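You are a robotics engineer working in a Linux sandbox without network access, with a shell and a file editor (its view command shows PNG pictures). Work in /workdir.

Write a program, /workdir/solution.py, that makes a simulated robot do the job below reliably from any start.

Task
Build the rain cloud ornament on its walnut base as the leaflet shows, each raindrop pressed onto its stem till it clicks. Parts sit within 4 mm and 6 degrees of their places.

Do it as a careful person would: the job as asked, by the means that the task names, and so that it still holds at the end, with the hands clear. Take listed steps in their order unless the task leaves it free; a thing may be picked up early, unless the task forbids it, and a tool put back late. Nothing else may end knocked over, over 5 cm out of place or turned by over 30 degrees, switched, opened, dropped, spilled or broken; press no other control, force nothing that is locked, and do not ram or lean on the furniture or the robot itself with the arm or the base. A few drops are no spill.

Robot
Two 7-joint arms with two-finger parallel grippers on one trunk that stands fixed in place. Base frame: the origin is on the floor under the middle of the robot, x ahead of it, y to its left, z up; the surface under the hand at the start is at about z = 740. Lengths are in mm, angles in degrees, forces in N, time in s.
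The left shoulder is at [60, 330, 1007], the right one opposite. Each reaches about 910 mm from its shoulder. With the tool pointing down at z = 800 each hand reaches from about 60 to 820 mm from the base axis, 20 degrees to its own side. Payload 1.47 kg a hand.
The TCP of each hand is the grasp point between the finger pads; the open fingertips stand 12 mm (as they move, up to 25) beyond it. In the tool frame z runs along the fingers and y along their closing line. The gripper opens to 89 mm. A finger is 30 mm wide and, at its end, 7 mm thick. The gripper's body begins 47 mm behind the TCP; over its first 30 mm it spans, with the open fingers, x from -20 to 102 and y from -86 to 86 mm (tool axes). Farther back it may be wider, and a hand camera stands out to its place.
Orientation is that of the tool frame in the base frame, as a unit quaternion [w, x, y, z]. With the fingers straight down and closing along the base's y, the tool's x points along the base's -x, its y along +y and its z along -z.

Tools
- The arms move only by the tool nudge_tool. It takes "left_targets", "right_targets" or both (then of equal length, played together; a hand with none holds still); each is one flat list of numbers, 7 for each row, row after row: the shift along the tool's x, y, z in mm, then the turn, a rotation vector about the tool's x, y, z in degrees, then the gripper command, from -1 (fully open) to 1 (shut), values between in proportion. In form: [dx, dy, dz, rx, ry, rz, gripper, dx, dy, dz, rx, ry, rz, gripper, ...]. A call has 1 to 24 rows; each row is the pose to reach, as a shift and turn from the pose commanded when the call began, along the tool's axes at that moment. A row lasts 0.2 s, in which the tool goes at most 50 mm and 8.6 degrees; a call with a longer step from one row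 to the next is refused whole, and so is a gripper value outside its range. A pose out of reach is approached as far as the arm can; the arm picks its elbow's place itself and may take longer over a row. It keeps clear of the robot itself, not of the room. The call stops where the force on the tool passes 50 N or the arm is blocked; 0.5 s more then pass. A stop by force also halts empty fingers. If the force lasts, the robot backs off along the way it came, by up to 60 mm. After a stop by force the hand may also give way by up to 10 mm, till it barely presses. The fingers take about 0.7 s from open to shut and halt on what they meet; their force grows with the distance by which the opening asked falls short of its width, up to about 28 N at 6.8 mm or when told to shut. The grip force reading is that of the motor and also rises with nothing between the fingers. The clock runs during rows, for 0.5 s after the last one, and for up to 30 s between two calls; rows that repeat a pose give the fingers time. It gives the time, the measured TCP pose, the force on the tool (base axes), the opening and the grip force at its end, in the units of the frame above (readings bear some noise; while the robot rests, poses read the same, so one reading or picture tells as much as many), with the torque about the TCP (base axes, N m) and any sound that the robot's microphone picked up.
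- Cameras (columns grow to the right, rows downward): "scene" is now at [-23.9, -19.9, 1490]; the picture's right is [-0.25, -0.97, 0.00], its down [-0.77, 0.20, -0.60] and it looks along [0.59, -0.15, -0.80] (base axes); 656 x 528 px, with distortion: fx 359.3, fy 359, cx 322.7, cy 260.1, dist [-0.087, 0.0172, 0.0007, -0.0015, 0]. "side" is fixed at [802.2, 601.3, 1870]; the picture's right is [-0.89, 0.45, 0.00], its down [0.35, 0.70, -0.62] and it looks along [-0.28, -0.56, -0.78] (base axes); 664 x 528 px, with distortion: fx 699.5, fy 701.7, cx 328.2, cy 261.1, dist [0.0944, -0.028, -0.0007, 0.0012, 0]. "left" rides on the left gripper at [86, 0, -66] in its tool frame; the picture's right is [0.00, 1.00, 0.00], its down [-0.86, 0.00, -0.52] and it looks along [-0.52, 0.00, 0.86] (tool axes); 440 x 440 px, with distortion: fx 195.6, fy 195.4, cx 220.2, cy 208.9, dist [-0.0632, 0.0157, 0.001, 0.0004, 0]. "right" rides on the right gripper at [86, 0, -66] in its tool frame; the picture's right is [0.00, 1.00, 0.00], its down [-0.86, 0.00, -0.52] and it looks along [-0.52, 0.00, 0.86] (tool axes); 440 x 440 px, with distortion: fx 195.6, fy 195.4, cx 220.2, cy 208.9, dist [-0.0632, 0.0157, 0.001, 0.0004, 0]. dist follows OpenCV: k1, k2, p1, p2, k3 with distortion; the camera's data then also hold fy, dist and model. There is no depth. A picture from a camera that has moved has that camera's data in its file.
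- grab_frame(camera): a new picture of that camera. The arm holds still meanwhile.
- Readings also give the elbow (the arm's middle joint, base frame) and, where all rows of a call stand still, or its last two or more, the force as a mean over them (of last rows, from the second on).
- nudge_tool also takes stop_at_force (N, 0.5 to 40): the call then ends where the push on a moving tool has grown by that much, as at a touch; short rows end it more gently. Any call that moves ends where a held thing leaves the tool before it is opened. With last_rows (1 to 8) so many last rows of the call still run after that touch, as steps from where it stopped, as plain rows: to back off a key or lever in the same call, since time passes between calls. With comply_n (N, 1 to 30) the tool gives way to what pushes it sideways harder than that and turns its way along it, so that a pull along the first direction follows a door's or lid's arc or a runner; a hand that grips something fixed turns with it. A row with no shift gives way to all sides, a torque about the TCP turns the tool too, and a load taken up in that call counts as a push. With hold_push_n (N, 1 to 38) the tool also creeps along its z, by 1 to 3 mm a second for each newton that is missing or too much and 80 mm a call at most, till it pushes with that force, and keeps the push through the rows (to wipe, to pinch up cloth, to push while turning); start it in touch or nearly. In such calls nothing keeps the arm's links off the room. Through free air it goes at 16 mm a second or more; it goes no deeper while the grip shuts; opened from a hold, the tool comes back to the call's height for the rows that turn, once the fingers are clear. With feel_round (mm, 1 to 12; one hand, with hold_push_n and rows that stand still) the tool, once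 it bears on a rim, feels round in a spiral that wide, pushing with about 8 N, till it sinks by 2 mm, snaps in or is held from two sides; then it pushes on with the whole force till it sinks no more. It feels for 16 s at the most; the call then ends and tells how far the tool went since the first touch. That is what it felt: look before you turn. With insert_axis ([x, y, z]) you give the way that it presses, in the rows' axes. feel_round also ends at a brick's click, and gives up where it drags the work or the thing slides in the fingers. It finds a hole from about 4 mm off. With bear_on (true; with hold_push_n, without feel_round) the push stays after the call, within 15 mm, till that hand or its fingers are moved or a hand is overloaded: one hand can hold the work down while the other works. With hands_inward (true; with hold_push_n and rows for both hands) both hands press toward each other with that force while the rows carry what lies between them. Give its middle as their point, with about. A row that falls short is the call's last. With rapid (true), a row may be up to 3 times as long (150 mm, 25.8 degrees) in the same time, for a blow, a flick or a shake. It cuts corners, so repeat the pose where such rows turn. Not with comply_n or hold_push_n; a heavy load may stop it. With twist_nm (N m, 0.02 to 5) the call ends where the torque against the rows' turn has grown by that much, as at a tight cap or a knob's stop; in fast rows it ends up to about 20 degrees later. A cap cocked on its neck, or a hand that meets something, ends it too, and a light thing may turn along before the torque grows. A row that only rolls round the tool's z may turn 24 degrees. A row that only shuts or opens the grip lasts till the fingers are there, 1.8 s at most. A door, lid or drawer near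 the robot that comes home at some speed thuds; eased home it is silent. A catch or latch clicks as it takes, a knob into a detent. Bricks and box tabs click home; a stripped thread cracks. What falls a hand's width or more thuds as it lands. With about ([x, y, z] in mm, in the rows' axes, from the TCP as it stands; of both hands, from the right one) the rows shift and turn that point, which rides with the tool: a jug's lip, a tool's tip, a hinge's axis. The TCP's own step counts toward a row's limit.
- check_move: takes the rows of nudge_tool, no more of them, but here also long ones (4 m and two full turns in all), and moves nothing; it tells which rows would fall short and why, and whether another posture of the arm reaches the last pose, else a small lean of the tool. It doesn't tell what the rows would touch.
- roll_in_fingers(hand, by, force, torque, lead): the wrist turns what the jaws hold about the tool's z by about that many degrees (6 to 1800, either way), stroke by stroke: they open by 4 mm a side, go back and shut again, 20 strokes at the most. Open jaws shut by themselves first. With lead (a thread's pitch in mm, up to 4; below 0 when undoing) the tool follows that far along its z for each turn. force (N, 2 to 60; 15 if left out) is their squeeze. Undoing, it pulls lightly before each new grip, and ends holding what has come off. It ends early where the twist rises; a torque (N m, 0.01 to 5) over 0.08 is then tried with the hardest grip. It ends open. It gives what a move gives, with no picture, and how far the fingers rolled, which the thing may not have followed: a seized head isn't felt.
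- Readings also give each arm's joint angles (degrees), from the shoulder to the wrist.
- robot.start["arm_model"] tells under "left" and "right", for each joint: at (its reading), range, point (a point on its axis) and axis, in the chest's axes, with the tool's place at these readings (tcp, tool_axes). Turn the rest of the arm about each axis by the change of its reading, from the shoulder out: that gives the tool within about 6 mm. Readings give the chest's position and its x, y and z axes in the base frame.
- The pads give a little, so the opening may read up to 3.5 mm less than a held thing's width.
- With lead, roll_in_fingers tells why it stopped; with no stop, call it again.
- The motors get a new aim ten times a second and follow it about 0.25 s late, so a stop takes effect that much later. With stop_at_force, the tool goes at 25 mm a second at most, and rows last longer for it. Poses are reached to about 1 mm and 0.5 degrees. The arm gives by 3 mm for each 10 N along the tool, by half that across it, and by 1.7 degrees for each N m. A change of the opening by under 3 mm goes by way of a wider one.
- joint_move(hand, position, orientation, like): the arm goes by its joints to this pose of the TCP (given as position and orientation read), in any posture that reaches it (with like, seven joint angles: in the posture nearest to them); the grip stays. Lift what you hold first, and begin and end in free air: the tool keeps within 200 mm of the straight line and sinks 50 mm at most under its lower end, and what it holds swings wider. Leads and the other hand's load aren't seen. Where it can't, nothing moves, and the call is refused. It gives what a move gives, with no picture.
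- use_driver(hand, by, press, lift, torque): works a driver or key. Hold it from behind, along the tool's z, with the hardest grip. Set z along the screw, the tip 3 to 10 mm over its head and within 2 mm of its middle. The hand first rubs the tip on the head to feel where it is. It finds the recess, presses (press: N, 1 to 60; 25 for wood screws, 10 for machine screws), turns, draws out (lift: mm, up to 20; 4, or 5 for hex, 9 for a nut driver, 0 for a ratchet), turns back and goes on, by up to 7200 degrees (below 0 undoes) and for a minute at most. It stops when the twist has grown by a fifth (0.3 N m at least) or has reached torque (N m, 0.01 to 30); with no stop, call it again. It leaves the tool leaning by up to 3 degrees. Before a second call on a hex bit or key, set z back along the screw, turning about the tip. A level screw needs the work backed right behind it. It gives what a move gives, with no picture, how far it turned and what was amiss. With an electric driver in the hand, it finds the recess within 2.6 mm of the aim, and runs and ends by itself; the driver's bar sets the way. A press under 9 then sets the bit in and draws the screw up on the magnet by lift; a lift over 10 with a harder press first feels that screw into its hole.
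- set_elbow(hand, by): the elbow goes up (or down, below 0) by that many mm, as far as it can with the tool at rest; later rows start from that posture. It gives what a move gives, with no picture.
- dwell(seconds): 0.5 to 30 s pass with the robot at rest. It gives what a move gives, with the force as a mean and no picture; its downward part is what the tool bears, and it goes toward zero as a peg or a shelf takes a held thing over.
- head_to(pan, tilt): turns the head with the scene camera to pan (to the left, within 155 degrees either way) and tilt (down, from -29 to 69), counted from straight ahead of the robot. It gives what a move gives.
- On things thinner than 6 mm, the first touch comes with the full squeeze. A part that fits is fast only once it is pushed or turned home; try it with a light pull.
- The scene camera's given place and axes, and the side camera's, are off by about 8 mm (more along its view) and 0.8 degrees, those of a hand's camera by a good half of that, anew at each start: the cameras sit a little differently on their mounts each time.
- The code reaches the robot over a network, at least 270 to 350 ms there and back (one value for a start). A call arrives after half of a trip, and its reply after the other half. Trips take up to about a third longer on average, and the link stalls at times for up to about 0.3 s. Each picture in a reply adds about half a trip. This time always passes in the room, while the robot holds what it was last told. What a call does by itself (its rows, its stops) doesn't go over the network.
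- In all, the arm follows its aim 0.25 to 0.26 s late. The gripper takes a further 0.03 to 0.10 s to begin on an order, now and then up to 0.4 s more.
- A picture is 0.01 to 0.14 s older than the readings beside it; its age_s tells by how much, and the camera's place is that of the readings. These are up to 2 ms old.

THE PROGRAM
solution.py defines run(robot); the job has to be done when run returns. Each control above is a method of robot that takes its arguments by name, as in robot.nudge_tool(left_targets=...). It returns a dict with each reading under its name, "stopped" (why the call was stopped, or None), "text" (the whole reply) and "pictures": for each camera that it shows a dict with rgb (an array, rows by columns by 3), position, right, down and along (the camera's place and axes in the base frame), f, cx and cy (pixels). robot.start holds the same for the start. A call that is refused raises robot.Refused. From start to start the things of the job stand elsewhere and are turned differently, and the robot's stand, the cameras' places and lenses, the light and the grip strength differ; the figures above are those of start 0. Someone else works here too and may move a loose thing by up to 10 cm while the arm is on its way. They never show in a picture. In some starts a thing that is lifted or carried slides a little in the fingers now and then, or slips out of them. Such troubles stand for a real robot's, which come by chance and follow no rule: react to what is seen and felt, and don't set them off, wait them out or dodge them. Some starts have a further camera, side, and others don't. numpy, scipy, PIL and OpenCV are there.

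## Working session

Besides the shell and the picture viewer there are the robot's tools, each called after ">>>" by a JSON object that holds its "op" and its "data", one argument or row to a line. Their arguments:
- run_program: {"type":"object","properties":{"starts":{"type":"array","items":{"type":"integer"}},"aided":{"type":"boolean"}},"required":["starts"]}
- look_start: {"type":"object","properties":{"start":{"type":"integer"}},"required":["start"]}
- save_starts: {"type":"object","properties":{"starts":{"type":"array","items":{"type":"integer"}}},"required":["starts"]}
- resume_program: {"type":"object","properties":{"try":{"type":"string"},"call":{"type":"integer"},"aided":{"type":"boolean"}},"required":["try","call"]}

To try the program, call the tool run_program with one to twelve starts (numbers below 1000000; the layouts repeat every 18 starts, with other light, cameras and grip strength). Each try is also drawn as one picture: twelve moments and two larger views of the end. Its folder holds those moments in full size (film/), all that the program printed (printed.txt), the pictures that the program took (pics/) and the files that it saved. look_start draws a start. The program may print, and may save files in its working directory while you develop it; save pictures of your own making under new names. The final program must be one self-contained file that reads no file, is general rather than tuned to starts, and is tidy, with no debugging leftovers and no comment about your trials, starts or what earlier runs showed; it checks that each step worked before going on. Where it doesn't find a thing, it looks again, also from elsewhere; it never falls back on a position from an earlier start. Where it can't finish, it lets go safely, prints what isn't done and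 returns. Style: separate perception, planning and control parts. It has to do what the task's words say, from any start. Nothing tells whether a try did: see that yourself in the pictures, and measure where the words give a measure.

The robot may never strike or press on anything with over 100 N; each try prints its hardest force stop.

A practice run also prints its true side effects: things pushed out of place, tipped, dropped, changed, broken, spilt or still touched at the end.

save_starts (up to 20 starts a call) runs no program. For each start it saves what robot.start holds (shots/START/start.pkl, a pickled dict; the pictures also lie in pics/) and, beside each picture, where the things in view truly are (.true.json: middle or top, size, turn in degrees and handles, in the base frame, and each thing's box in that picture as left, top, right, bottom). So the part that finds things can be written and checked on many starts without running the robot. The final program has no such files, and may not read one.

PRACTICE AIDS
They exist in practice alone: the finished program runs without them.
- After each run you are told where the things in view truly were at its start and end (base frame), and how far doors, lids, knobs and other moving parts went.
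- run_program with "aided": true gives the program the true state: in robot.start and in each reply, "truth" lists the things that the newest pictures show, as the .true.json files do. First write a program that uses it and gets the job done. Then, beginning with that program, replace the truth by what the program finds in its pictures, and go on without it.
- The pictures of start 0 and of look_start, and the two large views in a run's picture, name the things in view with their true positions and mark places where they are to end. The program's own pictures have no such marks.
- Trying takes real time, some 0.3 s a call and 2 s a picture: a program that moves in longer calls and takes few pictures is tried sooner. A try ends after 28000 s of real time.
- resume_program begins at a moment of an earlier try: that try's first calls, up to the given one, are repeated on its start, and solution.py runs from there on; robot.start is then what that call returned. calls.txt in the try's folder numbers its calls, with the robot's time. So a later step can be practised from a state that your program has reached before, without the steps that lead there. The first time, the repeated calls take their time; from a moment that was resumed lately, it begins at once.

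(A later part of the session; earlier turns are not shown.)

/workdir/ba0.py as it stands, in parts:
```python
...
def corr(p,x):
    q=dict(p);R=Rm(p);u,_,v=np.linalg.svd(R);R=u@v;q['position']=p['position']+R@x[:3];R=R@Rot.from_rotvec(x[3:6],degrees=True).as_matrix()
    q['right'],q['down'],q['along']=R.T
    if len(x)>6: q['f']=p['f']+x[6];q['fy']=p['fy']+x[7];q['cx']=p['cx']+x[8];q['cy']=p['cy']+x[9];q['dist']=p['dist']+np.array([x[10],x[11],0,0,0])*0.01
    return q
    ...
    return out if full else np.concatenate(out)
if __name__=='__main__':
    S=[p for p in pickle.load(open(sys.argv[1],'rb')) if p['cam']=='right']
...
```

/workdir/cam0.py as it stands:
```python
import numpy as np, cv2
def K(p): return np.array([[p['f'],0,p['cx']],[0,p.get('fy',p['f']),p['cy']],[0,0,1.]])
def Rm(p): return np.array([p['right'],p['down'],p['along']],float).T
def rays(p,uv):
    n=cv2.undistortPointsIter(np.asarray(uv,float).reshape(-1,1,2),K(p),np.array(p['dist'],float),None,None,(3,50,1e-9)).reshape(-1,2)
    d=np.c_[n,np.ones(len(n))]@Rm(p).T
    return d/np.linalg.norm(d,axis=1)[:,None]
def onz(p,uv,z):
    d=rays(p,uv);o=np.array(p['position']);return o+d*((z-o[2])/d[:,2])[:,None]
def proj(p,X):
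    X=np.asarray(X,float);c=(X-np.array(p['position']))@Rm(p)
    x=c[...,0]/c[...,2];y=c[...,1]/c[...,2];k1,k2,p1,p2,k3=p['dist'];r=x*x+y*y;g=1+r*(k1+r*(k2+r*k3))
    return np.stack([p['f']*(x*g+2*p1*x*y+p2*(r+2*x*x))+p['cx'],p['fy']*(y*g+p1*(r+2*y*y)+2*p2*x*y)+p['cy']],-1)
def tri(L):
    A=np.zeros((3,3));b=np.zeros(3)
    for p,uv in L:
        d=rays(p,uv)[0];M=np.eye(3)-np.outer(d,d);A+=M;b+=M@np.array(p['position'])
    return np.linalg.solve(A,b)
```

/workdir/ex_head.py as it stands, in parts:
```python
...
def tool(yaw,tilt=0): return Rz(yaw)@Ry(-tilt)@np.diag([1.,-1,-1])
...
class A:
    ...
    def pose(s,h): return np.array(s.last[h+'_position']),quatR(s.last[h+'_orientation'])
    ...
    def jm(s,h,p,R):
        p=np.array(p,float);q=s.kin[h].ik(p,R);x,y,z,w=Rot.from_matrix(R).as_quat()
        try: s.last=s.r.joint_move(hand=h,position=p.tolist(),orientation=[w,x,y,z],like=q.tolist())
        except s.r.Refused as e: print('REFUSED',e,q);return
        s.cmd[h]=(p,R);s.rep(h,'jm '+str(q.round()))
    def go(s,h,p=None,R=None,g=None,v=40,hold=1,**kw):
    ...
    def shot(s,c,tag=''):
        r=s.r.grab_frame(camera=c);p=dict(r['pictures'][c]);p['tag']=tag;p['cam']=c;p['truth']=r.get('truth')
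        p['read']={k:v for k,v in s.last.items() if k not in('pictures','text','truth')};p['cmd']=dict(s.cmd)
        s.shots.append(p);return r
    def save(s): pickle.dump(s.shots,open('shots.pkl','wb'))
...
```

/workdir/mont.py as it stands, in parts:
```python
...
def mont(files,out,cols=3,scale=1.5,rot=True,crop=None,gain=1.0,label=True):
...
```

```bash
cd /workdir; cat > fit0.py <<'E'
from ba0 import *
np.set_printoptions(suppress=True,linewidth=200,precision=2)
MASK=np.full((440,440),1,np.uint8);MASK[340:]=0
cv2.fillPoly(MASK,[np.array([(118,238),(145,240),(160,280),(125,360),(0,400),(0,330),(70,290)]),np.array([(310,238),(280,240),(270,280),(300,360),(440,400),(440,330),(360,290)])],0)
def edges(p,X,T,r):
    u=proj(p,X);t=proj(p,X+0.1*T)-u;t/=np.linalg.norm(t,axis=1)[:,None]+1e-12;n=np.c_[t[:,1],-t[:,0]]
    s=np.arange(-r-1,r+1.01,0.25);P=(u[:,None]+n[:,None]*s[None,:,None]).astype(np.float32)
    v=cv2.remap(p['rgb'].astype(np.float32),P[...,0],P[...,1],cv2.INTER_CUBIC)
    ok=cv2.remap(MASK,P[...,0],P[...,1],cv2.INTER_NEAREST).min(1)>0
    g=np.linalg.norm(v[:,6:]-v[:,:-6],axis=2);s=s[3:-3];k=g.argmax(1);ok&=(k>0)&(k<len(s)-1)&(g.max(1)>12)&((X-p['position'])@p['along']>30)
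    w=np.clip(g-0.5*g.max(1)[:,None],0,None)*(abs(s-s[k][:,None])<1.6);d=(w*s).sum(1)/(w.sum(1)+1e-9)
    return u+n*d[:,None],n,ok
def Rz(a): return Rot.from_euler('z',a,degrees=True).as_matrix()
def base(b):
    x,y,z,yaw,L,W,h1,h2,h3,r1,r2=b;X=[];T=[]
    a=np.linspace(0,2*np.pi,16,endpoint=False)
    for h in (-h3,-h2,-h1,0,h1,h2,h3):
        r=r2 if abs(h)==h3 else r1
        X.append(np.c_[h+r*np.cos(a),r*np.sin(a),0*a]);T.append(np.c_[-np.sin(a),np.cos(a),0*a])
    for sg in(1,-1):
        t=np.linspace(-.48,.48,30);X.append(np.c_[t*L,0*t+sg*W/2,0*t]);T.append(np.tile([1,0,0],(30,1)))
        t=np.linspace(-.45,.45,14);X.append(np.c_[0*t+sg*L/2,t*W,0*t]);T.append(np.tile([0,1,0],(14,1)))
    return np.vstack(X)@Rz(yaw).T+[x,y,z],np.vstack(T)@Rz(yaw).T
if __name__=='__main__':
  S=[p for p in pickle.load(open('runs/003_start2/shots.pkl','rb')) if p['tag']=='base']
  for nc in (6,12):
    y=np.r_[581,-189,766,-92,280,96,36,72,110,4.5,5.5,1.2,-.3,4.2,-.1,-.15,.2,np.zeros(nc-6)]
    for r in (3,2,1.5):
        E=[edges(corr(p,y[11:]),*base(y[:11]),r) for p in S]
        def f(y,k=None):
            X=base(y[:11])[0]
            return np.concatenate([((proj(corr(p,y[11:]),X)-u)*n).sum(1)[ok] for i,(p,(u,n,ok)) in enumerate(zip(S,E)) if k in(None,i)])
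        o=least_squares(f,y,loss='cauchy',f_scale=.3);y=o.x
    print(y,len(o.fun),np.median(abs(o.fun)))
    for k in range(len(S)):
        o=least_squares(lambda d:f(y+np.r_[d,np.zeros(len(y)-4)],k),np.zeros(4),loss='cauchy',f_scale=.3);print(k,o.x,np.median(abs(o.fun)).round(3))
E
time python3 fit0.py
```

```text
[ 581.64 -189.07  766.1   -92.21  280.1    96.     35.99   72.08  110.08    4.11    5.09    0.82   -0.84    3.49   -0.24   -0.09    0.21] 1788 0.1299883120018891
0 [0.02 0.11 0.04 0.04] 0.136
1 [-0.   -0.2   0.15  0.02] 0.107
2 [ 0.03  0.11  0.07 -0.  ] 0.094
3 [ 0.01  0.02 -0.07 -0.02] 0.136
4 [-0.03 -0.12 -0.18  0.01] 0.134
5 [-0.01 -0.03 -0.18 -0.  ] 0.102
6 [ 0.03 -0.01  0.03  0.02] 0.09
7 [-0.05 -0.    0.01  0.01] 0.105
8 [-0.09  0.12 -0.1  -0.03] 0.089
9 [ 0.17 -0.09  0.07 -0.  ] 0.101
[ 581.63 -189.1   766.18  -92.2   280.84   96.22   36.08   72.25  110.34    4.12    5.11    0.73   -1.08    3.35   -0.11   -0.12    0.2    -0.35   -0.31   -0.22   -0.8     0.14   -0.09] 1792 0.12688540652417468
0 [-0.1   0.07  0.03  0.03] 0.137
1 [-0.01 -0.17  0.07  0.01] 0.102
2 [0.06 0.11 0.1  0.01] 0.105
3 [ 0.    0.01 -0.03 -0.01] 0.136
4 [-0.08 -0.14 -0.09 -0.01] 0.121
5 [-0.02 -0.02 -0.19 -0.01] 0.1
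6 [0.03 0.05 0.03 0.01] 0.076
7 [-0.01  0.02 -0.05  0.  ] 0.107
8 [-0.03  0.13 -0.12 -0.01] 0.08
9 [ 0.16 -0.08  0.02 -0.  ] 0.096
real	0m1.573s
user	0m2.679s
sys	0m0.058s
```

```bash
cd /workdir
cat >> ex_head.py <<'E'
    def bias(s,h):
        p=s.shots[-1];Rc=np.array([[0,-.85602,-.51695],[1,0,0],[0,-.51695,.85602]]);R=np.array([p['right'],p['down'],p['along']]).T@Rc.T
        s.b=p['position']-R@np.array([86.4,0,-66.3])-s.pose(h)[0];print('bias',s.b.round(2))
    def fine(s,h,P,R,tp,n=3,**kw):
        tp=np.array(tp,float);s.go(h,np.array(P)-R@tp,R,hold=2,**kw)
        for i in range(n):
            p0,R0=s.pose(h);e=np.array(P)-(p0+s.b+R0@tp);print('   fine',e.round(2))
            if np.linalg.norm(e[:2])<0.15 or i==n-1: break
            s.go(h,s.cmd[h][0]+e,hold=1)
    def dz(s,h,dz,**kw): s.go(h,s.cmd[h][0]+[0,0,dz],**kw)
    def tr(s,name): print('   T',[(t['centre'],t['yaw'],t['tilt'],t['foot_top_z']) for t in s.r.grab_frame(camera='side')['truth'] if t['name']==name])
E
cat ex_head.py - > solution.py <<'E'
def run(robot):
    a=A(robot);h='right'
    a.jm('left',[350,500,1100],tool(30))
    a.jm('right',[450,-200,1050],tool(150))
    B=np.array([581.6,-189.07,766]);u=Rz(-92.21)[:,0]
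    G=lambda w:1-2*w/89
    for src,top,L,hx in (((598,10),805,60,-72),((598,50),805,60,0),((642,30),845,100,-36)):
        R=tool(180,-15);tp=np.array([0,0,10.])
        a.go(h,np.r_[src,top+60]-R@tp,R,g=G(26));a.shot(h,'pre');a.bias(h)
        a.fine(h,np.r_[src,top-12],R,tp)
        a.go(h,g=1);a.shot(h,'grip')
        a.dz(h,65,v=15);a.shot(h,'held')
        tip=tp+R.T@np.array([0,0,-(L-12)])
        H=B+u*hx
        a.go(h,H+[0,0,50]-R@tip)
        a.fine(h,H+[0,0,3],R,tip);a.shot(h,'over');a.bias(h)
        a.dz(h,-28,v=3,stop_at_force=6)
        if (a.pose(h)[0]+R@tip)[2]>760:
            a.go(h,hold_push_n=10,feel_round=3,insert_axis=list(R.T@[0,0,-1]));print(a.last['text'][:300])
        a.go(h,g=G(26));a.dz(h,70);a.tr('short stem' if L==60 else 'long stem')
    for src,hx,top in (((424,-130),-72,806),((363,-98),-36,846)):
        R=tool(90,0);tp=np.array([0,0,22.])
        a.go(h,np.r_[src,900],R,g=G(45))
        a.go(h,np.r_[src,800]);a.shot(h,'pre');a.bias(h)
        a.fine(h,np.r_[src,746],R,tp)
        a.go(h,g=1);a.shot(h,'grip')
        a.dz(h,130);a.shot(h,'held');tip=tp+[0,0,6];H=B+u*hx;H[2]=top
        a.go(h,np.r_[H[:2],900])
        a.fine(h,H+[0,0,4],R,tip);a.shot(h,'over');a.bias(h)
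        for f in (4,6,10,15):
            a.dz(h,-22,v=2,stop_at_force=f);a.shot(h,'push')
        a.go(h,g=G(45));a.dz(h,90);a.tr('raindrop')
    a.go(h,[450,-50,1100],tool(90))
    a.jm('left',[450,250,1200],tool(-90,0))
    R=tool(-90,110)
    a.jm('left',np.array([450,170,1180])-R@[86,0,-66],R)
    for yaw,w in ((90,30),(135,30),(180,30),(180,89),(180,0),(90,0)):
        a.go(h,None,tool(yaw),g=G(w));a.shot('left','hand');a.shot(h,'fingers')
    a.save()
E
```

```text
(no output)
```

>>> {"op": "run_program", "data": {
  "starts": [2],
  "aided": true
}}

```text
start 2: the program ran to its end; ended at 201 s after 131 calls; force stops 4, the hardest at 63 N; side effects: none; picture: runs/004_start2/film.png
truly, at the start (base frame, mm): walnut base middle [581.0, -189.0, 753.0], turned -92.0 degrees; brass post middle [642.0, 110.0, 832.0], turned -90.0 degrees; brass post middle [642.0, -10.0, 832.0], turned -90.0 degrees; short stem middle [598.0, 90.0, 775.0], turned -90.0 degrees; long stem middle [642.0, 70.0, 795.0], turned -90.0 degrees; short stem middle [598.0, 50.0, 775.0], turned -90.0 degrees; long stem middle [642.0, 30.0, 795.0], turned -90.0 degrees; short stem middle [598.0, 10.0, 775.0], turned -90.0 degrees; white cloud middle [721.0, -431.0, 793.0], turned -95.0 degrees; small gray cloud middle [540.0, -410.0, 779.0], turned -90.0 degrees; sun middle [540.0, -500.0, 790.0], turned -90.0 degrees; raindrop middle [680.0, -74.0, 758.0], turned 48.0 degrees; raindrop middle [525.0, 88.0, 758.0], turned -23.0 degrees; raindrop middle [363.0, -98.0, 758.0], turned -77.0 degrees; raindrop middle [424.0, -130.0, 758.0], turned -19.0 degrees; raindrop middle [397.0, -320.0, 758.0], turned 35.0 degrees
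truly, at the end (base frame, mm): walnut base middle [581.0, -188.0, 753.0], turned -92.0 degrees; brass post middle [642.0, 110.0, 832.0], turned -90.0 degrees; brass post middle [462.0, -168.0, 745.0], turned -136.0 degrees; short stem middle [598.0, 90.0, 775.0], turned -90.0 degrees; long stem middle [642.0, 70.0, 795.0], turned -90.0 degrees; short stem middle [581.0, -188.0, 778.0], turned -90.0 degrees; long stem middle [642.0, 30.0, 795.0], turned -87.0 degrees; short stem middle [584.0, -115.0, 778.0], turned -82.0 degrees; white cloud middle [721.0, -431.0, 793.0], turned -95.0 degrees; small gray cloud middle [540.0, -410.0, 779.0], turned -90.0 degrees; sun middle [540.0, -500.0, 790.0], turned -90.0 degrees; raindrop middle [680.0, -74.0, 758.0], turned 48.0 degrees; raindrop middle [525.0, 88.0, 758.0], turned -23.0 degrees; raindrop middle [583.0, -154.0, 784.0], turned -76.0 degrees; raindrop middle [582.0, -131.0, 784.0], turned -17.0 degrees; raindrop middle [397.0, -320.0, 758.0], turned 35.0 degrees
27  10 108  -6  46 -68] 167.1  {'stops so far': '4, the hardest at 63 N'}
r go [ 583.  -152.   790.3] err [ 0.73 -0.64  2.86] [0.16 0.32 0.16] F [-3.0, -3.3, 6.6] w 23.8 28.3 [ 10  29  10 108  -6  43 -67] 170.9  {'stops so far': '4, the hardest at 63 N'}
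r go [ 583.  -152.   790.3] err [ 0.53 -0.94  2.86] [0.32 0.32 0.16] F [0.2, -0.4, -0.3] w 44.9 0.0 [ 10  29  10 108  -6  43 -68] 174.1  {'stops so far': '4, the hardest at 63 N'}
r go [ 583.  -152.   880.3] err [ 0.13 -1.14  0.06] [0.32 0.32 0.16] F [-0.3, -1.7, -0.2] w 45.7 0.1 [  9  21  11 105  -4  55 -69] 175.8  {'stops so far': '4, the hardest at 63 N'}
   T [([680.0, -74.0, 758.0], 48.0, 0, [740.0, 775.0]), ([525.0, 88.0, 758.0], -23.0, 0, [740.0, 775.0]), ([583.0, -154.0, 784.0], -76.0, 0, [766.0, 801.0]), ([582.0, -131.0, 784.0], -17.0, 0, [766.0, 801.0]), ([397.0, -320.0, 758.0], 35.0, 0, [740.0, 775.0])]
r go [ 450.  -50. 1100.] err [ 1.  -3.6  0.8] [0.32 0.32 0.16] F [-0.1, 0.2, 0.3] w 45.7 0.0 [ 16   1  19  94   0  85 -55] 178.8  {'stops so far': '4, the hardest at 63 N'}
l jm [ 12. -10.   0.  89.  -0. 101. -78.] [ 450.  250. 1200.] err [ 0.2 -0.9  0.1] [ 0.08 -0.24 -0.08] F [0.1, -1.0, -0.2] w 88.8 0.0 [ 10 -10   1  89   0 101 -78] 181.4  {'stops so far': '4, the hardest at 63 N'}
REFUSED it found no way there; nothing moved [ 7.54871642e-02  8.08337588e-01 -5.13890666e-11  1.38465611e+02
  1.03406034e+02  1.04976714e+02 -1.37513665e+02]
r go [ 450.  -50. 1100.] err [ 1.3 -3.7  0.4] [0.32 0.32 0.16] F [-0.7, -0.1, -0.6] w 30.3 0.2 [ 16   1  19  94   0  85 -55] 183.2  {'stops so far': '4, the hardest at 63 N'}
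r go [ 450.  -50. 1100.] err [ 0.5 -2.9  0.3] [0.45 0.19 0.23] F [-0.4, -0.4, -0.9] w 30.3 0.0 [  16    0   19   95    0   85 -100] 186.5  {'stops so far': '4, the hardest at 63 N'}
r go [ 450.  -50. 1100.] err [ 0.4 -2.9  0.6] [0.34 0.46 0.34] F [-0.6, -0.1, 0.5] w 30.3 0.0 [  16    1   19   94    0   85 -145] 189.8  {'stops so far': '4, the hardest at 63 N'}
r go [ 450.  -50. 1100.] err [ 0.4 -3.   0.6] [0.34 0.46 0.23] F [0.1, -0.9, -0.5] w 89.0 0.0 [  16    1   19   94    0   85 -145] 192.5  {'stops so far': '4, the hardest at 63 N'}
r go [ 450.  -50. 1100.] err [ 0.4 -3.   0.6] [0.34 0.46 0.23] F [-0.8, -0.3, -0.3] w 0.0 19.3 [  16    1   19   94    0   85 -145] 195.4  {'stops so far': '4, the hardest at 63 N'}
r go [ 450.  -50. 1100.] err [ 1.  -3.1  0.5] [0.57 0.08 0.24] F [-0.6, -0.6, -0.3] w 0.0 19.1 [ 16   0  19  95   0  85 -55] 199.9  {'stops so far': '4, the hardest at 63 N'}
```

```bash
cd /workdir; sed -E 's/ +/ /g; s/\[ /[/g' runs/004_start2/printed.txt | cut -c1-330 | head -120
```

```text
l jm [-30. -27. -0. 121. -0. 86. -0.] [350. 500. 1100.] err [0.3 0. 0.1] [0. 0. -0.09] F [0.1, -0.4, -0.3] w 88.8 0.0 [-30 -27 0 121 0 86 0] 3.7 
r jm [18. -13. 0. 117. 0. 76. -132.] [450. -200. 1050.] err [0. 0.5 -0.2] [0.14 0.08 -0.02] F [-0.4, -0.4, 0.6] w 88.6 0.1 [19 -13 0 117 0 76 -132] 5.8 
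r go [595.4 10. 874.7] err [-1.11 0. -1.06] [-0. -0.17 0. ] F [0.3, 0.3, -0.5] w 25.9 0.0 [29 29 7 98 -18 42 -134] 8.7 
bias [0.55 -0.57 0.04]
r go [595.4 10. 802.7] err [-0.31 -0.2 -1.56] [-0. -0.17 0. ] F [-0.1, 0.7, -0.6] w 25.9 0.0 [29 36 5 100 -21 34 -130] 10.9 
 fine [-0.27 0.77 1.51]
r go [595.1 10.8 804.2] err [0.56 0.03 -1.57] [0.11 -0.17 0.01] F [-1.2, 0.7, 0.3] w 25.9 0.0 [30 36 5 100 -21 34 -130] 12.1 
 fine [-0.87 -0.25 0.01]
r go [594.3 10.5 804.2] err [0.13 0.58 -0.59] [0.11 -0.17 0.01] F [-0.8, -0.5, 1.1] w 25.9 0.0 [30 35 5 100 -21 34 -130] 13.4 
 fine [0.43 -0.55 -0.99]
r go [594.3 10.5 804.2] err [-0.17 0.08 -0.79] [-0. -0.17 0. ] F [-0.6, -0.5, -0.7] w 7.6 27.7 [30 35 5 100 -21 34 -130] 15.0 
r go [594.3 10.5 869.2] err [0.23 0.18 -0.19] [0.11 -0.17 0.01] F [-0.2, 0.6, 0.1] w 7.6 27.6 [28 29 8 98 -19 42 -133] 17.5 
r go [581.8 -117.1 873.7] err [-0.39 -0.78 -0.16] [0.11 -0.06 0.01] F [0.0, 0.6, 0.2] w 7.6 28.1 [16 16 8 118 -15 33 -145] 20.1 
r go [581.8 -117.1 826.7] err [-0.39 -0.08 0.64] [0.11 -0.17 0.01] F [-0.5, 0.0, -0.7] w 7.6 28.1 [19 21 4 119 -16 27 -144] 21.7 
 fine [-0.34 0.53 -0.69]
r go [581.5 -116.6 826. ] err [0.05 -0.81 0.53] [0.11 -0.17 0.01] F [0.1, 0.1, 0.6] w 7.6 28.2 [19 21 4 120 -16 27 -144] 23.0 
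 fine [-0.44 0.73 0.11]
r go [581. -115.9 826.1] err [-0.21 -0.03 0.41] [0.11 -0.17 0.01] F [0.5, -0.7, -0.5] w 7.6 28.3 [19 21 4 120 -16 27 -143] 24.2 
 fine [0.26 -0.77 0.11]
bias [0.26 -0.52 0.35]
r go [581. -115.9 798.1] err [-0.21 -0.23 25.41] [-0. -0.06 0. ] F [-0.4, 0.3, 0.0] w 7.6 27.6 [19 21 4 120 -16 26 -143] 26.4 stopped in row 4 (right hand): the force on the tool changed by as much as was asked; the commanded pose now lies on the row's line, as far along as the tool got 
r go [580.8 -116.1 823.5] err [-1.2 0. -17.3] [-0.02 -0.57 0.11] F [0.1, 0.1, 0.2] w 7.6 27.9 [20 23 3 120 -18 23 -141] 29.9 stopped in row 2 (right hand): it sank and bears again, or is held from two sides; the commanded pose is now the measured one {'the right tool went since the first touch': [-1.7, -0.4, -17.2]}
time_s: 29.9
left_position: [350.1, 499.8, 1100.5]
left_orientation: [0.0, 0.966, 0.259, 0.001]
left_contact_force: [-0.7, 0.5, -0.4]
left_mean force: [0.07, 0.05, -0.04]
left_moment: [0.0, 0.0, -0.02]
left_gripper_width: 88.8
left_grip_force: 0.0
left_joint angles: [-30.5, -27.1, 0.1, 120.8, 0.0, 8
r go [579.6 -116.1 806.2] err [0. 0. 0.] [0. 0. 0.] F [-0.2, -0.4, 0.2] w 25.7 0.0 [20 23 3 120 -18 23 -142] 31.3 
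r go [579.6 -116.1 876.2] err [-0.2 -0.7 0. ] [0.11 0. 0.02] F [-0.7, 0.4, -0.1] w 25.7 0.1 [18 15 6 119 -14 33 -145] 32.7 
 T [([598.0, 90.0, 775.0], -90.0, 0, [745.0, 805.0]), ([598.0, 50.0, 775.0], -90.0, 0, [745.0, 805.0]), ([583.0, -116.0, 778.0], -90.0, 0, [748.0, 808.0])]
r go [595.4 50. 874.7] err [-0.61 -0.5 0.64] [0.23 -0.06 0.03] F [0.7, -0.5, -0.8] w 25.7 0.1 [30 33 9 91 -20 46 -130] 35.3 
bias [0.58 -0.89 0.27]
r go [595.4 50. 802.7] err [0.39 -1.2 0.94] [0.23 -0.06 0.03] F [0.2, -0.6, 0.2] w 25.7 0.0 [32 39 6 93 -21 37 -128] 37.5 
 fine [-0.98 2.05 -1.21]
r go [594.4 52. 801.4] err [0.56 -1.35 0.85] [0.23 -0.06 0.03] F [-0.1, -0.4, 0.5] w 25.7 0.1 [33 40 6 93 -21 37 -128] 38.8 
 fine [-0.18 0.15 0.09]
r go [594.3 52.2 801.5] err [0.74 -1.59 0.76] [0.23 -0.06 0.03] F [1.0, 0.5, -0.6] w 25.7 0.1 [33 40 6 93 -21 37 -128] 40.0 
 fine [-0.18 0.25 0.09]
r go [594.3 52.2 801.5] err [0.74 -1.59 0.66] [0.23 -0.06 0.03] F [-0.9, 0.2, 0.3] w 8.0 28.7 [33 40 6 93 -21 37 -128] 41.5 
r go [594.3 52.2 866.5] err [-0.16 -0.89 0.36] [0.24 -0.06 -0.08] F [0.3, 0.2, 0.0] w 8.0 27.7 [31 34 8 91 -19 45 -130] 44.1 
r go [579. -189.1 873.7] err [0.69 -0.43 -1.46] [0.24 -0.06 -0.08] F [0.6, 0.6, -0.1] w 8.0 27.9 [8 12 8 124 -11 30 -156] 47.3 
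r go [579. -189.1 826.7] err [0.79 0.37 -0.26] [0.23 -0.06 0.03] F [-0.3, 0.7, -0.3] w 8.0 27.8 [12 17 4 126 -13 23 -154] 48.9 
 fine [-1.43 0.29 -0.01]
r go [577.6 -188.8 826.6] err [1.21 0.28 -0.15] [0.23 -0.06 0.03] F [0.7, 0.3, -0.7] w 8.0 27.9 [12 17 4 126 -13 23 -154] 50.1 
 fine [-0.43 0.09 -0.11]
r go [577.2 -188.7 826.5] err [0.44 -0.2 -0.24] [0.23 -0.06 0.03] F [0.5, 0.8, 0.1] w 8.0 27.2 [12 16 4 126 -13 23 -154] 51.4 
 fine [0.77 0.49 0.09]
bias [0.5 -0.67 0.33]
r go [577.2 -188.7 798.5] err [0.64 -0.1 6.86] [0.23 -0.06 0.03] F [0.4, 0.7, 0.7] w 8.0 27.7 [12 19 4 127 -14 20 -152] 54.8 stopped in row 10 (right hand): the force on the tool changed by as much as was asked; the commanded pose now lies on the row's line, as far along as the tool got 
r go [577.8 -188.8 805.4] err [0. 0. -0.1] [0. 0. 0.] F [0.7, 0.0, -0.2] w 25.7 0.1 [12 19 4 126 -14 20 -152] 56.2 
r go [577.8 -188.8 875.4] err [0. -0.4 -0.3] [0.02 0. -0.11] F [-0.9, -0.2, 0.3] w 25.7 0.1 [10 11 6 125 -10 30 -156] 57.7 
 T [([598.0, 90.0, 775.0], -90.0, 0, [745.0, 805.0]), ([581.0, -189.0, 778.0], -90.0, 0, [748.0, 808.0]), ([583.0, -116.0, 778.0], -90.0, 0, [748.0, 808.0])]
r go [639.4 30. 914.7] err [-8.01 -21.3 -18.96] [-2.59 2.36 -2.31] F [-23.6, -29.7, 0.4] w 32.5 12.8 [27 36 9 82 -18 55 -135] 60.5 
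bias [0.67 -0.31 0.48]
r go [639.4 30. 842.7] err [-0.71 -23.3 51.94] [-3.28 1.32 -3.21] F [1.0, -5.5, 1.3] w 26.5 2.8 [27 36 9 81 -20 55 -134] 62.2 stopped in row 2 (right hand): the force on the tool passed its limit at 59 N (the readings are from after the stop); the commanded pose is now the measured one {'stops so far': '1, the hardest at 59 N'}
 fine [0.29 24.31 -52.39]
r go [639. 31. 842.2] err [10.81 -25.01 30.29] [-1.01 -1.64 -1.57] F [-2.0, -8.4, 3.4] w 26.5 2.9 [28 40 7 80 -22 53 -130] 64.2 stopped in row 3 (right hand): the force on the tool passed its limit at 58 N (the readings are from after the stop); the commanded pose is now the measured one {'stops so far': '2, the hardest at 59 N'
 fine [-11.07 25.24 -30.37]
r go [638.7 31.2 842.1] err [11.87 -24.34 30.07] [-0.89 -1.43 -1.57] F [-1.6, -7.5, 2.4] w 27.1 2.6 [29 40 6 80 -24 53 -127] 66.2 stopped in row 3 (right hand): the force on the tool passed its limit at 54 N (the readings are from after the stop); the commanded pose is now the measured one {'stops so far': '3, the hardest at 59 
 fine [-12.08 24.56 -30.15]
r go [650.6 6.9 872.2] err [-0.1 -8.1 0.6] [-0.5 0.24 -0.43] F [-6.0, -14.6, 3.8] w 9.9 27.5 [29 39 6 80 -24 53 -128] 68.0 {'stops so far': '3, the hardest at 59 N'}
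r go [650.5 -1.2 937.8] err [-1.7 9.7 -2.2] [0.62 0.35 0.65] F [0.0, 0.7, 0.1] w 9.9 28.0 [29 36 8 75 -22 61 -130] 70.5 {'stops so far': '3, the hardest at 59 N'}
r go [580.4 -153.1 913.7] err [0.1 -1.5 0.54] [0. 0. 0.] F [0.8, -0.1, -0.4] w 9.9 27.8 [16 11 7 117 -20 42 -138] 73.1 {'stops so far': '3, the hardest at 59 N'}
r go [580.4 -153.1 866.7] err [7.5 -2.7 25.94] [-1.01 -1.32 -0.25] F [-1.4, -6.3, 31.6] w 9.9 28.1 [12 12 8 120 -15 34 -149] 74.8 {'stops so far': '3, the hardest at 59 N'}
 fine [-10.42 4.75 -26.52]
r go [577.5 -151.1 866.1] err [10.82 -4.35 27.02] [-0.29 -0.59 -0.38] F [0.2, -1.0, 2.6] w 9.9 27.6 [12 12 8 120 -16 34 -148] 76.0 stopped in row 2 (right hand): the force on the tool passed its limit at 63 N (the readings are from after the stop); the commanded pose is now the measured one {'stops so far': '4, the hardest at 63
 fine [-11.8 4.88 -27.09]
r go [576.5 -150.5 866. ] err [8.6 -1.18 26.69] [-1.13 -1.97 -0.26] F [-0.2, -6.2, 35.5] w 9.9 28.1 [14 12 8 121 -20 32 -143] 77.3 {'stops so far': '4, the hardest at 63 N'}
 fine [-11.94 3.14 -27.01]
bias [0.57 -0.3 0.23]
r go [585.1 -151.7 864.7] err [1.9 0.2 28.3] [0. 0.23 -0.01] F [-0.5, -0.9, 1.9] w 9.9 28.0 [13 12 8 121 -20 32 -144] 79.3 stopped in row 3 (right hand): the force on the tool changed by as much as was asked; the commanded pose now lies on the row's line, as far along as the tool got {'stops so far': '4, the hardest at 63 N'}
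r go [587. -151.5 893. ] err [3.1 -1.7 -0.1] [0.45 -0.02 -0.62] F [-0.3, 2.0, 7.1] w 9.9 27.5 [12 12 9 120 -20 32 -143] 96.7 {'the right tool went since the first touch': [2.8, -1.7, 0.2], 'stops so far': '4, the hardest at 63 N'}
time_s: 96.7
left_position: [350.1, 500.1, 1100.5]
left_orientation: [0.0, 0.966, 0.259, 0.001]
left_contact_force: [0.6, 0.5, -0.4]
left_mean force: [-0.1, 0.03, 0.04]
left_moment: [0.01, -0.01, 0.02]
left_gripper_width: 88.8
left_grip_force: 0.1
left_joint angles: [-30.5, -27.1, 0.1, 120.8, 0.0, 8
r go [590.1 -153.2 892.9] err [-0.3 0. 0.4] [-0. -0.11 0. ] F [0.1, 0.6, 0.0] w 25.5 0.0 [12 12 9 121 -20 32 -143] 98.6 {'stops so far': '4, the hardest at 63 N'}
r go [590.1 -153.2 962.9] err [-2.1 -1.6 -4.1] [-0.41 0.01 0.4 ] F [-0.1, 0.0, -1.2] w 25.5 0.1 [11 6 10 116 -15 42 -148] 100.0 {'stops so far': '4, the hardest at 63 N'}
 T [([642.0, 70.0, 795.0], -90.0, 0, [745.0, 845.0]), ([642.0, 30.0, 795.0], -87.0, 0, [745.0, 845.0])]
r go [424. -130. 900.] err [-1. -3.9 -4.6] [-0.49 0.16 0.4 ] F [-0.3, 0.2, 0.4] w 45.0 0.0 [16 -5 13 135 1 50 -63] 104.0 {'stops so far': '4, the hardest at 63 N'}
r go [424. -130. 800.] err [-1.6 -4.3 -4.8] [-0.49 -0. 0.4 ] F [0.1, -0.2, 0.9] w 45.0 0.0 [16 8 13 140 -4 32 -59] 105.6 {'stops so far': '4, the hardest at 63 N'}
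bias [0.41 -0.19 0.35]
r go [424. -130. 768.] err [-0.6 -2.9 -3.7] [-0.41 -0.24 0.49] F [-0.2, 0.7, 3.7] w 46.7 0.3 [16 13 12 141 -7 27 -57] 107.7 {'stops so far': '4, the hardest at 63 N'}
 fine [0.09 3.24 3.35]
r go [424.1 -126.8 771.4] err [-1.69 -3.44 -3.75] [-0.49 -0.16 0.49] F [-1.5, 1.6, 3.3] w 45.9 0.1 [16 12 12 141 -6 28 -57] 108.9 {'stops so far': '4, the hardest at 63 N'}
 fine [1.12 0.58 0.05]
r go [425.2 -126.2 771.4] err [-1.22 -4.22 -4.1 ] [-0.49 0. 0.49] F [-1.8, 0.6, 2.5] w 45.9 0.0 [16 12 12 140 -6 28 -57] 110.2 {'stops so far': '4, the hardest at 63 N'}
 fine [-0.41 0.78 0.35]
r go [425.2 -126.2 771.4] err [1.68 -1.52 3. ] [-0.41 -1.05 0.49] F [-1.3, 1.4, 13.8] w 23.7 28.0 [17 12 12 140 -7 28 -56] 111.7 {'stops so far': '4, the hardest at 63 N'}
r go [425.2 -126.2 901.4] err [-0.82 -4.92 -4. ] [-0.49 -0.16 0.4 ] F [0.5, 0.1, -0.5] w 23.7 28.4 [15 -5 14 135 1 50 -62] 114.1 {'stops so far': '4, the hardest at 63 N'}
r go [584.4 -117.1 900. ] err [-1.48 -2.28 -4.3 ] [-0.49 -0.16 0.4 ] F [0.5, 0.7, -0.5] w 23.7 27.8 [13 22 10 101 -5 58 -65] 116.5 {'stops so far': '4, the hardest at 63 N'}
r go [584.4 -117.1 838. ] err [-1.48 -2.78 -4.1 ] [-0.49 -0.16 0.4 ] F [0.9, 0.4, -0.2] w 23.7 28.2 [13 27 10 104 -7 49 -64] 118.1 {'stops so far': '4, the hardest at 63 N'}
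 fine [0.98 3.2 3.75]
r go [585.4 -113.9 841.7] err [-1.76 -3.38 -4.25] [-0.49 -0.16 0.4 ] F [0.6, 0.3, 0.0] w 23.7 27.7 [13 27 10 104 -7 50 -64] 119.3 {'stops so far': '4, the hardest at 63 N'}
 fine [0.28 0.6 0.15]
r go [585.6 -113.3 841.9] err [-0.54 -3.18 -4.6 ] [-0.49 -0.16 0.4 ] F [0.4, 1.0, 0.0] w 23.7 27.1 [13 27 10 103 -7 50 -64] 120.6 {'stops so far': '4, the hardest at 63 N'}
 fine [-1.22 -0.2 0.35]
bias [0.22 -0.39 -0.15]
r go [585.6 -113.3 819.9] err [-0.94 -3.48 -4.7 ] [-0.49 -0.16 0.4 ] F [0.1, -0.2, -0.2] w 23.7 27.7 [14 29 10 104 -7 47 -63] 124.4 {'stops so far': '4, the hardest at 63 N'}
r go [585.6 -113.3 797.9] err [-1.34 -3.58 2.9 ] [-0.49 -0.16 0.4 ] F [0.2, -0.3, 0.2] w 23.7 27.8 [14 30 10 105 -8 45 -63] 127.6 stopped in row 9 (right hand): the force on the tool changed by as much as was asked; the commanded pose now lies on the row's line, as far along as the tool got {'stops so far': '4, the hardest at 63
r go [584.3 -116.9 778.8] err [0.3 0. 22. ] [0. 0. 0.] F [0.1, -0.4, 0.2] w 23.7 27.7 [14 31 10 104 -8 46 -63] 129.9 stopped in row 5 (right hand): the force on the tool changed by as much as was asked; the commanded pose now lies on the row's line, as far along as the tool got {'stops so far': '4, the hardest at 63 N'}
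r go [584.6 -116.9 778.8] err [0.2 0.3 21.8] [-0.4 -0.08 -0.24] F [-0.7, 0.3, 1.3] w 23.7 28.2 [14 31 10 104 -8 46 -62] 132.5 stopped in row 6 (right hand): the force on the tool changed by as much as was asked; the commanded pose now lies on the row's line, as far along as the tool got {'stops so far': '4, the hardest at 63 N'}
r go [584.8 -116.6 800.6] err [0.2 -0.3 0.1] [0.4 0.24 -0. ] F [0.3, -0.3, 0.1] w 45.7 0.1 [14 31 10 104 -8 46 -63] 134.5 {'stops so far': '4, the hardest at 63 N'}
r go [584.8 -116.6 890.6] err [0.4 -0.4 -0.9] [0.41 0.08 0. ] F [-0.2, 0.2, 0.2] w 45.7 0.0 [12 23 11 100 -6 58 -64] 136.1 {'stops so far': '4, the hardest at 63 N'}
 T [([680.0, -74.0, 758.0], 48.0, 0, [740.0, 775.0]), ([525.0, 88.0, 758.0], -23.0, 0, [740.0, 775.0]), ([363.0, -98.0, 758.0], -77.0, 0, [740.0, 775.0]), ([579.0, -132.0, 784.0], -16.0, 0, [766.0, 801.0]), ([397.0, -320.0, 758.0], 35.0, 0, [740.0, 775.0])]
r go [363. -98. 900.] err [0.8 -2.6 -0.6] [0.32 0.32 0.32] F [-0.1, -0.5, -0.8] w 45.7 0.0 [18 -12 18 141 6 51 -58] 138.9 {'stops so far': '4, the hardest at 63 N'}
r go [363. -98. 800.] err [-0.6 -0.9 1.2] [0.24 0.41 0.16] F [0.1, 0.1, 0.1] w 45.7 0.0 [18 1 19 147 0 32 -53] 140.5 {'stops so far': '4, the hardest at 63 N'}
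bias [0.23 -0.55 0.03]
r go [363. -98. 768.] err [0. -0.9 1. ] [0.32 0.32 0.16] F [-0.3, 0.5, 0.8] w 45.7 0.1 [18 7 18 147 -4 26 -50] 142.4 {'stops so far': '4, the hardest at 63 N'}
 fine [-0.1 1.33 -1.03]
r go [362.9 -96.7 767. ] err [-0.1 -0.63 1.13] [0.32 0.32 0.16] F [0.1, 0.3, -0.3] w 45.7 0.1 [18 8 18 147 -4 26 -50] 143.7 {'stops so far': '4, the hardest at 63 N'}
```

```bash
cd /workdir
cat ex_head.py - > solution.py <<'E'
def run(robot):
    a=A(robot);h='right';G=lambda w:1-2*w/89
    a.rep=lambda *x:None
    a.jm('left',[350,500,1100],tool(30))
    a.jm('right',[560,-200,950],tool(90))
    def P():
        a.shot(h,'rep');p=a.shots[-1];Rc=np.array([[0,-.85602,-.51695],[1,0,0],[0,-.51695,.85602]]);R=np.array([p['right'],p['down'],p['along']]).T@Rc.T
        return (p['position']-R@np.array([86.4,0,-66.3])-a.cmd[h][0]).round(2),Rot.from_matrix(R@a.cmd[h][1].T).as_rotvec(degrees=True).round(2)
    E=lambda:(a.pose(h)[0]-a.cmd[h][0]).round(1)
    c=np.array([560,-200,900.])
    for d in ([0,0,10],[0,0,10],[0,0,10],[10,0,0],[10,0,0],[-10,0,0],[-10,0,0],[0,10,0],[0,-10,0]):
        a.go(h,c+d);a.go(h,c,v=5);print('from',d,E(),*P())
    for i in range(3): a.go(h,c);print('still',E(),*P())
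    for ax in (0,1,2):
        out=[]
        for s in (.3,.6,.9,1.2,1.5,1.2,.9,.6,.3,0):
            a.go(h,c+np.eye(3)[ax]*s);out.append(E())
        print(ax);print(np.array(out).T)
    out=[]
    for s in range(12): a.go(h,c-[0,0,2*s]);out.append(E())
    print(np.array(out).T)
    a.go(h,[450,-50,1100],tool(90))
    R=tool(90,-50)
    a.jm('left',[450,300,1100],tool(90))
    a.go('left',np.array([450,230,1170])-R@[86,0,-66],R);print(a.pose('left')[0],a.cmd['left'][0])
    for yaw,w in ((90,30),(135,30),(180,30),(180,89),(180,0),(90,0),(90,89)):
        a.go(h,None,tool(yaw),g=G(w));a.shot('left','hand');a.shot(h,'fingers')
    a.save()
E
```

```text
(no output)
```

>>> {"op": "run_program", "data": {
  "starts": [2],
  "aided": true
}}

```text
start 2: the program ran to its end; ended at 126 s after 101 calls; force stops 0; side effects: none; picture: runs/005_start2/film.png
truly, at the start (base frame, mm): walnut base middle [581.0, -189.0, 753.0], turned -92.0 degrees; brass post middle [642.0, 110.0, 832.0], turned -90.0 degrees; brass post middle [642.0, -10.0, 832.0], turned -90.0 degrees; short stem middle [598.0, 90.0, 775.0], turned -90.0 degrees; long stem middle [642.0, 70.0, 795.0], turned -90.0 degrees; short stem middle [598.0, 50.0, 775.0], turned -90.0 degrees; long stem middle [642.0, 30.0, 795.0], turned -90.0 degrees; short stem middle [598.0, 10.0, 775.0], turned -90.0 degrees; white cloud middle [721.0, -431.0, 793.0], turned -95.0 degrees; small gray cloud middle [540.0, -410.0, 779.0], turned -90.0 degrees; sun middle [540.0, -500.0, 790.0], turned -90.0 degrees; raindrop middle [680.0, -74.0, 758.0], turned 48.0 degrees; raindrop middle [525.0, 88.0, 758.0], turned -23.0 degrees; raindrop middle [363.0, -98.0, 758.0], turned -77.0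 degrees; raindrop middle [424.0, -130.0, 758.0], turned -19.0 degrees; raindrop middle [397.0, -320.0, 758.0], turned 35.0 degrees
truly, at the end (base frame, mm): walnut base middle [581.0, -189.0, 753.0], turned -92.0 degrees; brass post middle [642.0, 110.0, 832.0], turned -90.0 degrees; brass post middle [642.0, -10.0, 832.0], turned -90.0 degrees; short stem middle [598.0, 90.0, 775.0], turned -90.0 degrees; long stem middle [642.0, 70.0, 795.0], turned -90.0 degrees; short stem middle [598.0, 50.0, 775.0], turned -90.0 degrees; long stem middle [642.0, 30.0, 795.0], turned -90.0 degrees; short stem middle [598.0, 10.0, 775.0], turned -90.0 degrees; white cloud middle [721.0, -431.0, 793.0], turned -95.0 degrees; small gray cloud middle [540.0, -410.0, 779.0], turned -90.0 degrees; sun middle [540.0, -500.0, 790.0], turned -90.0 degrees; raindrop middle [680.0, -74.0, 758.0], turned 48.0 degrees; raindrop middle [525.0, 88.0, 758.0], turned -23.0 degrees; raindrop middle [363.0, -98.0, 758.0], turned -77.0 degrees; raindrop middle [424.0, -130.0, 758.0], turned -19.0 degrees; raindrop middle [397.0, -320.0, 758.0], turned 35.0 degrees
from [0, 0, 10] [ 0.2 -0.1 -0.2] [ 0.62 -0.22  0.05] [-0.1  -0.06 -0.17]
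from [0, 0, 10] [ 0.3 -0.1 -0.2] [ 0.51 -0.22 -0.25] [-0.1  -0.05 -0.17]
from [0, 0, 10] [ 0.1 -0.2 -0.2] [ 0.41 -0.12 -0.15] [-0.1  -0.05 -0.17]
from [10, 0, 0] [0.1 0.1 0. ] [ 0.4  -0.72 -0.15] [-0.1  -0.05 -0.18]
from [10, 0, 0] [-0.1 -0.2  0.3] [ 0.22 -0.32  0.15] [-0.1  -0.06 -0.17]
from [-10, 0, 0] [-0.1  0.3  0. ] [0.21 0.07 0.06] [-0.11 -0.05 -0.17]
from [-10, 0, 0] [-0.2  0.2  0.4] [0.11 0.08 0.45] [-0.1  -0.06 -0.17]
from [0, 10, 0] [ 0.4  0.2 -0.5] [ 0.82  0.08 -0.45] [-0.1  -0.06 -0.17]
from [0, -10, 0] [ 0.3 -0.3  0.2] [ 0.71 -0.72  0.05] [-0.1  -0.06 -0.17]
still [ 0.2 -0.5  0.1] [ 0.72 -0.72  0.15] [-0.1  -0.06 -0.17]
still [ 0.2 -0.5  0.2] [ 0.72 -0.72  0.15] [-0.1  -0.06 -0.17]
still [ 0.2 -0.5  0.2] [ 0.72 -0.72  0.15] [-0.1  -0.06 -0.17]
0
[[-0.1 -0.4 -0.7  0.7  0.4  0.7  0.9 -0.2  0.1  0.4]
 [-0.5 -0.5 -0.5  0.3  0.2  0.2  0.2  0.2  0.2  0.2]
 [ 0.2  0.2  0.2  0.1  0.1  0.1  0.1 -0.2 -0.1 -0.1]]
1
[[-0.4 -0.3 -0.3 -0.3 -0.3 -0.3 -0.3 -0.5 -0.5 -0.5]
 [ 0.2 -0.1 -0.4  0.3 -0.1  0.2  0.5 -0.4  0.   0.3]
 [-0.1 -0.1 -0.1 -0.2 -0.2 -0.2 -0.2 -0.3 -0.3 -0.3]]
2
[[-0.5 -0.6 -0.7  0.6  0.1  0.1  0.5  0.5  0.3  0.4]
 [ 0.3  0.6  0.6  0.3 -0.9 -0.8  0.4  0.4  0.   0. ]
 [-0.6  0.4  0.  -0.2  0.4  0.8  0.2  0.4 -0.6 -0.2]]
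[[ 0.4  0.4  0.7  0.5  0.6  0.4  0.2  0.3  0.4  0.4 -0.6 -0.6]
 [ 0.   0.1  0.2  0.  -0.1  0.1  0.1  0.   0.1 -0.2  0.4  0.3]
 [-0.2 -0.3 -0.1 -0.1 -0.1 -0.2  0.2 -0.2 -0.1  0.  -0.2 -0.2]]
[ 449.   123.7 1194.1] [ 450.          124.16133232 1193.45583987]
```

```bash
cd /workdir; cat >> cam0.py <<'E'
def ortho(p,O,U,V,ur,vr,s=2,grid=20,gain=1.3):
    u=np.arange(ur[0],ur[1],1/s);v=np.arange(vr[1],vr[0],-1/s)
    X=np.array(O,float)+u[None,:,None]*np.array(U)+v[:,None,None]*np.array(V);m=proj(p,X).astype(np.float32)
    im=np.clip(cv2.remap(p['rgb'][...,::-1].astype(np.float32),m[...,0],m[...,1],cv2.INTER_CUBIC)*gain,0,255).astype(np.uint8)
    if grid:
        g=im.copy()
        for a in range(-1000,1000,grid):
            cv2.line(g,(int((a-ur[0])*s),0),(int((a-ur[0])*s),9999),(0,255,0));cv2.line(g,(0,int((vr[1]-a)*s)),(9999,int((vr[1]-a)*s)),(0,255,0))
        im=cv2.addWeighted(im,.75,g,.25,0)
        for a in range(-1000,1000,grid):
            cv2.putText(im,str(a),(int((a-ur[0])*s)+1,10),0,.33,(0,255,255));cv2.putText(im,str(a),(0,int((vr[1]-a)*s)-1),0,.33,(0,255,255))
    return im
E
python3 -c "
from ba0 import *;from mont import *
A=pickle.load(open('runs/005_start2/shots.pkl','rb'))
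S=[p for p in A if p['tag']=='hand']
mont([ortho(S[i],[450,-50,1100],[1,0,0],[0,0,1],(-130,110),(-40,240),2,gain=1.6) for i in (0,2,5,6)],'pics/a.png',4,1,False)
S=[p for p in A if p['tag']=='fingers']
B=pickle.load(open('runs/004_start2/shots.pkl','rb'));print([p['tag'] for p in B])
mont([p['rgb'][...,::-1] for p in [S[0],S[4],B[0],B[2],B[3],B[20],B[22],B[23]]],'pics/b.png',4,1.5,False,crop=(70,100,370,370),gain=1.4)
"
```

```text
['pre', 'grip', 'held', 'over', 'pre', 'grip', 'held', 'over', 'pre', 'grip', 'held', 'over', 'pre', 'grip', 'held', 'over', 'push', 'push', 'push', 'push', 'pre', 'grip', 'held', 'over', 'push', 'push', 'push', 'push', 'hand', 'fingers', 'hand', 'fingers', 'hand', 'fingers', 'hand', 'fingers', 'hand', 'fingers', 'hand', 'fingers']
```

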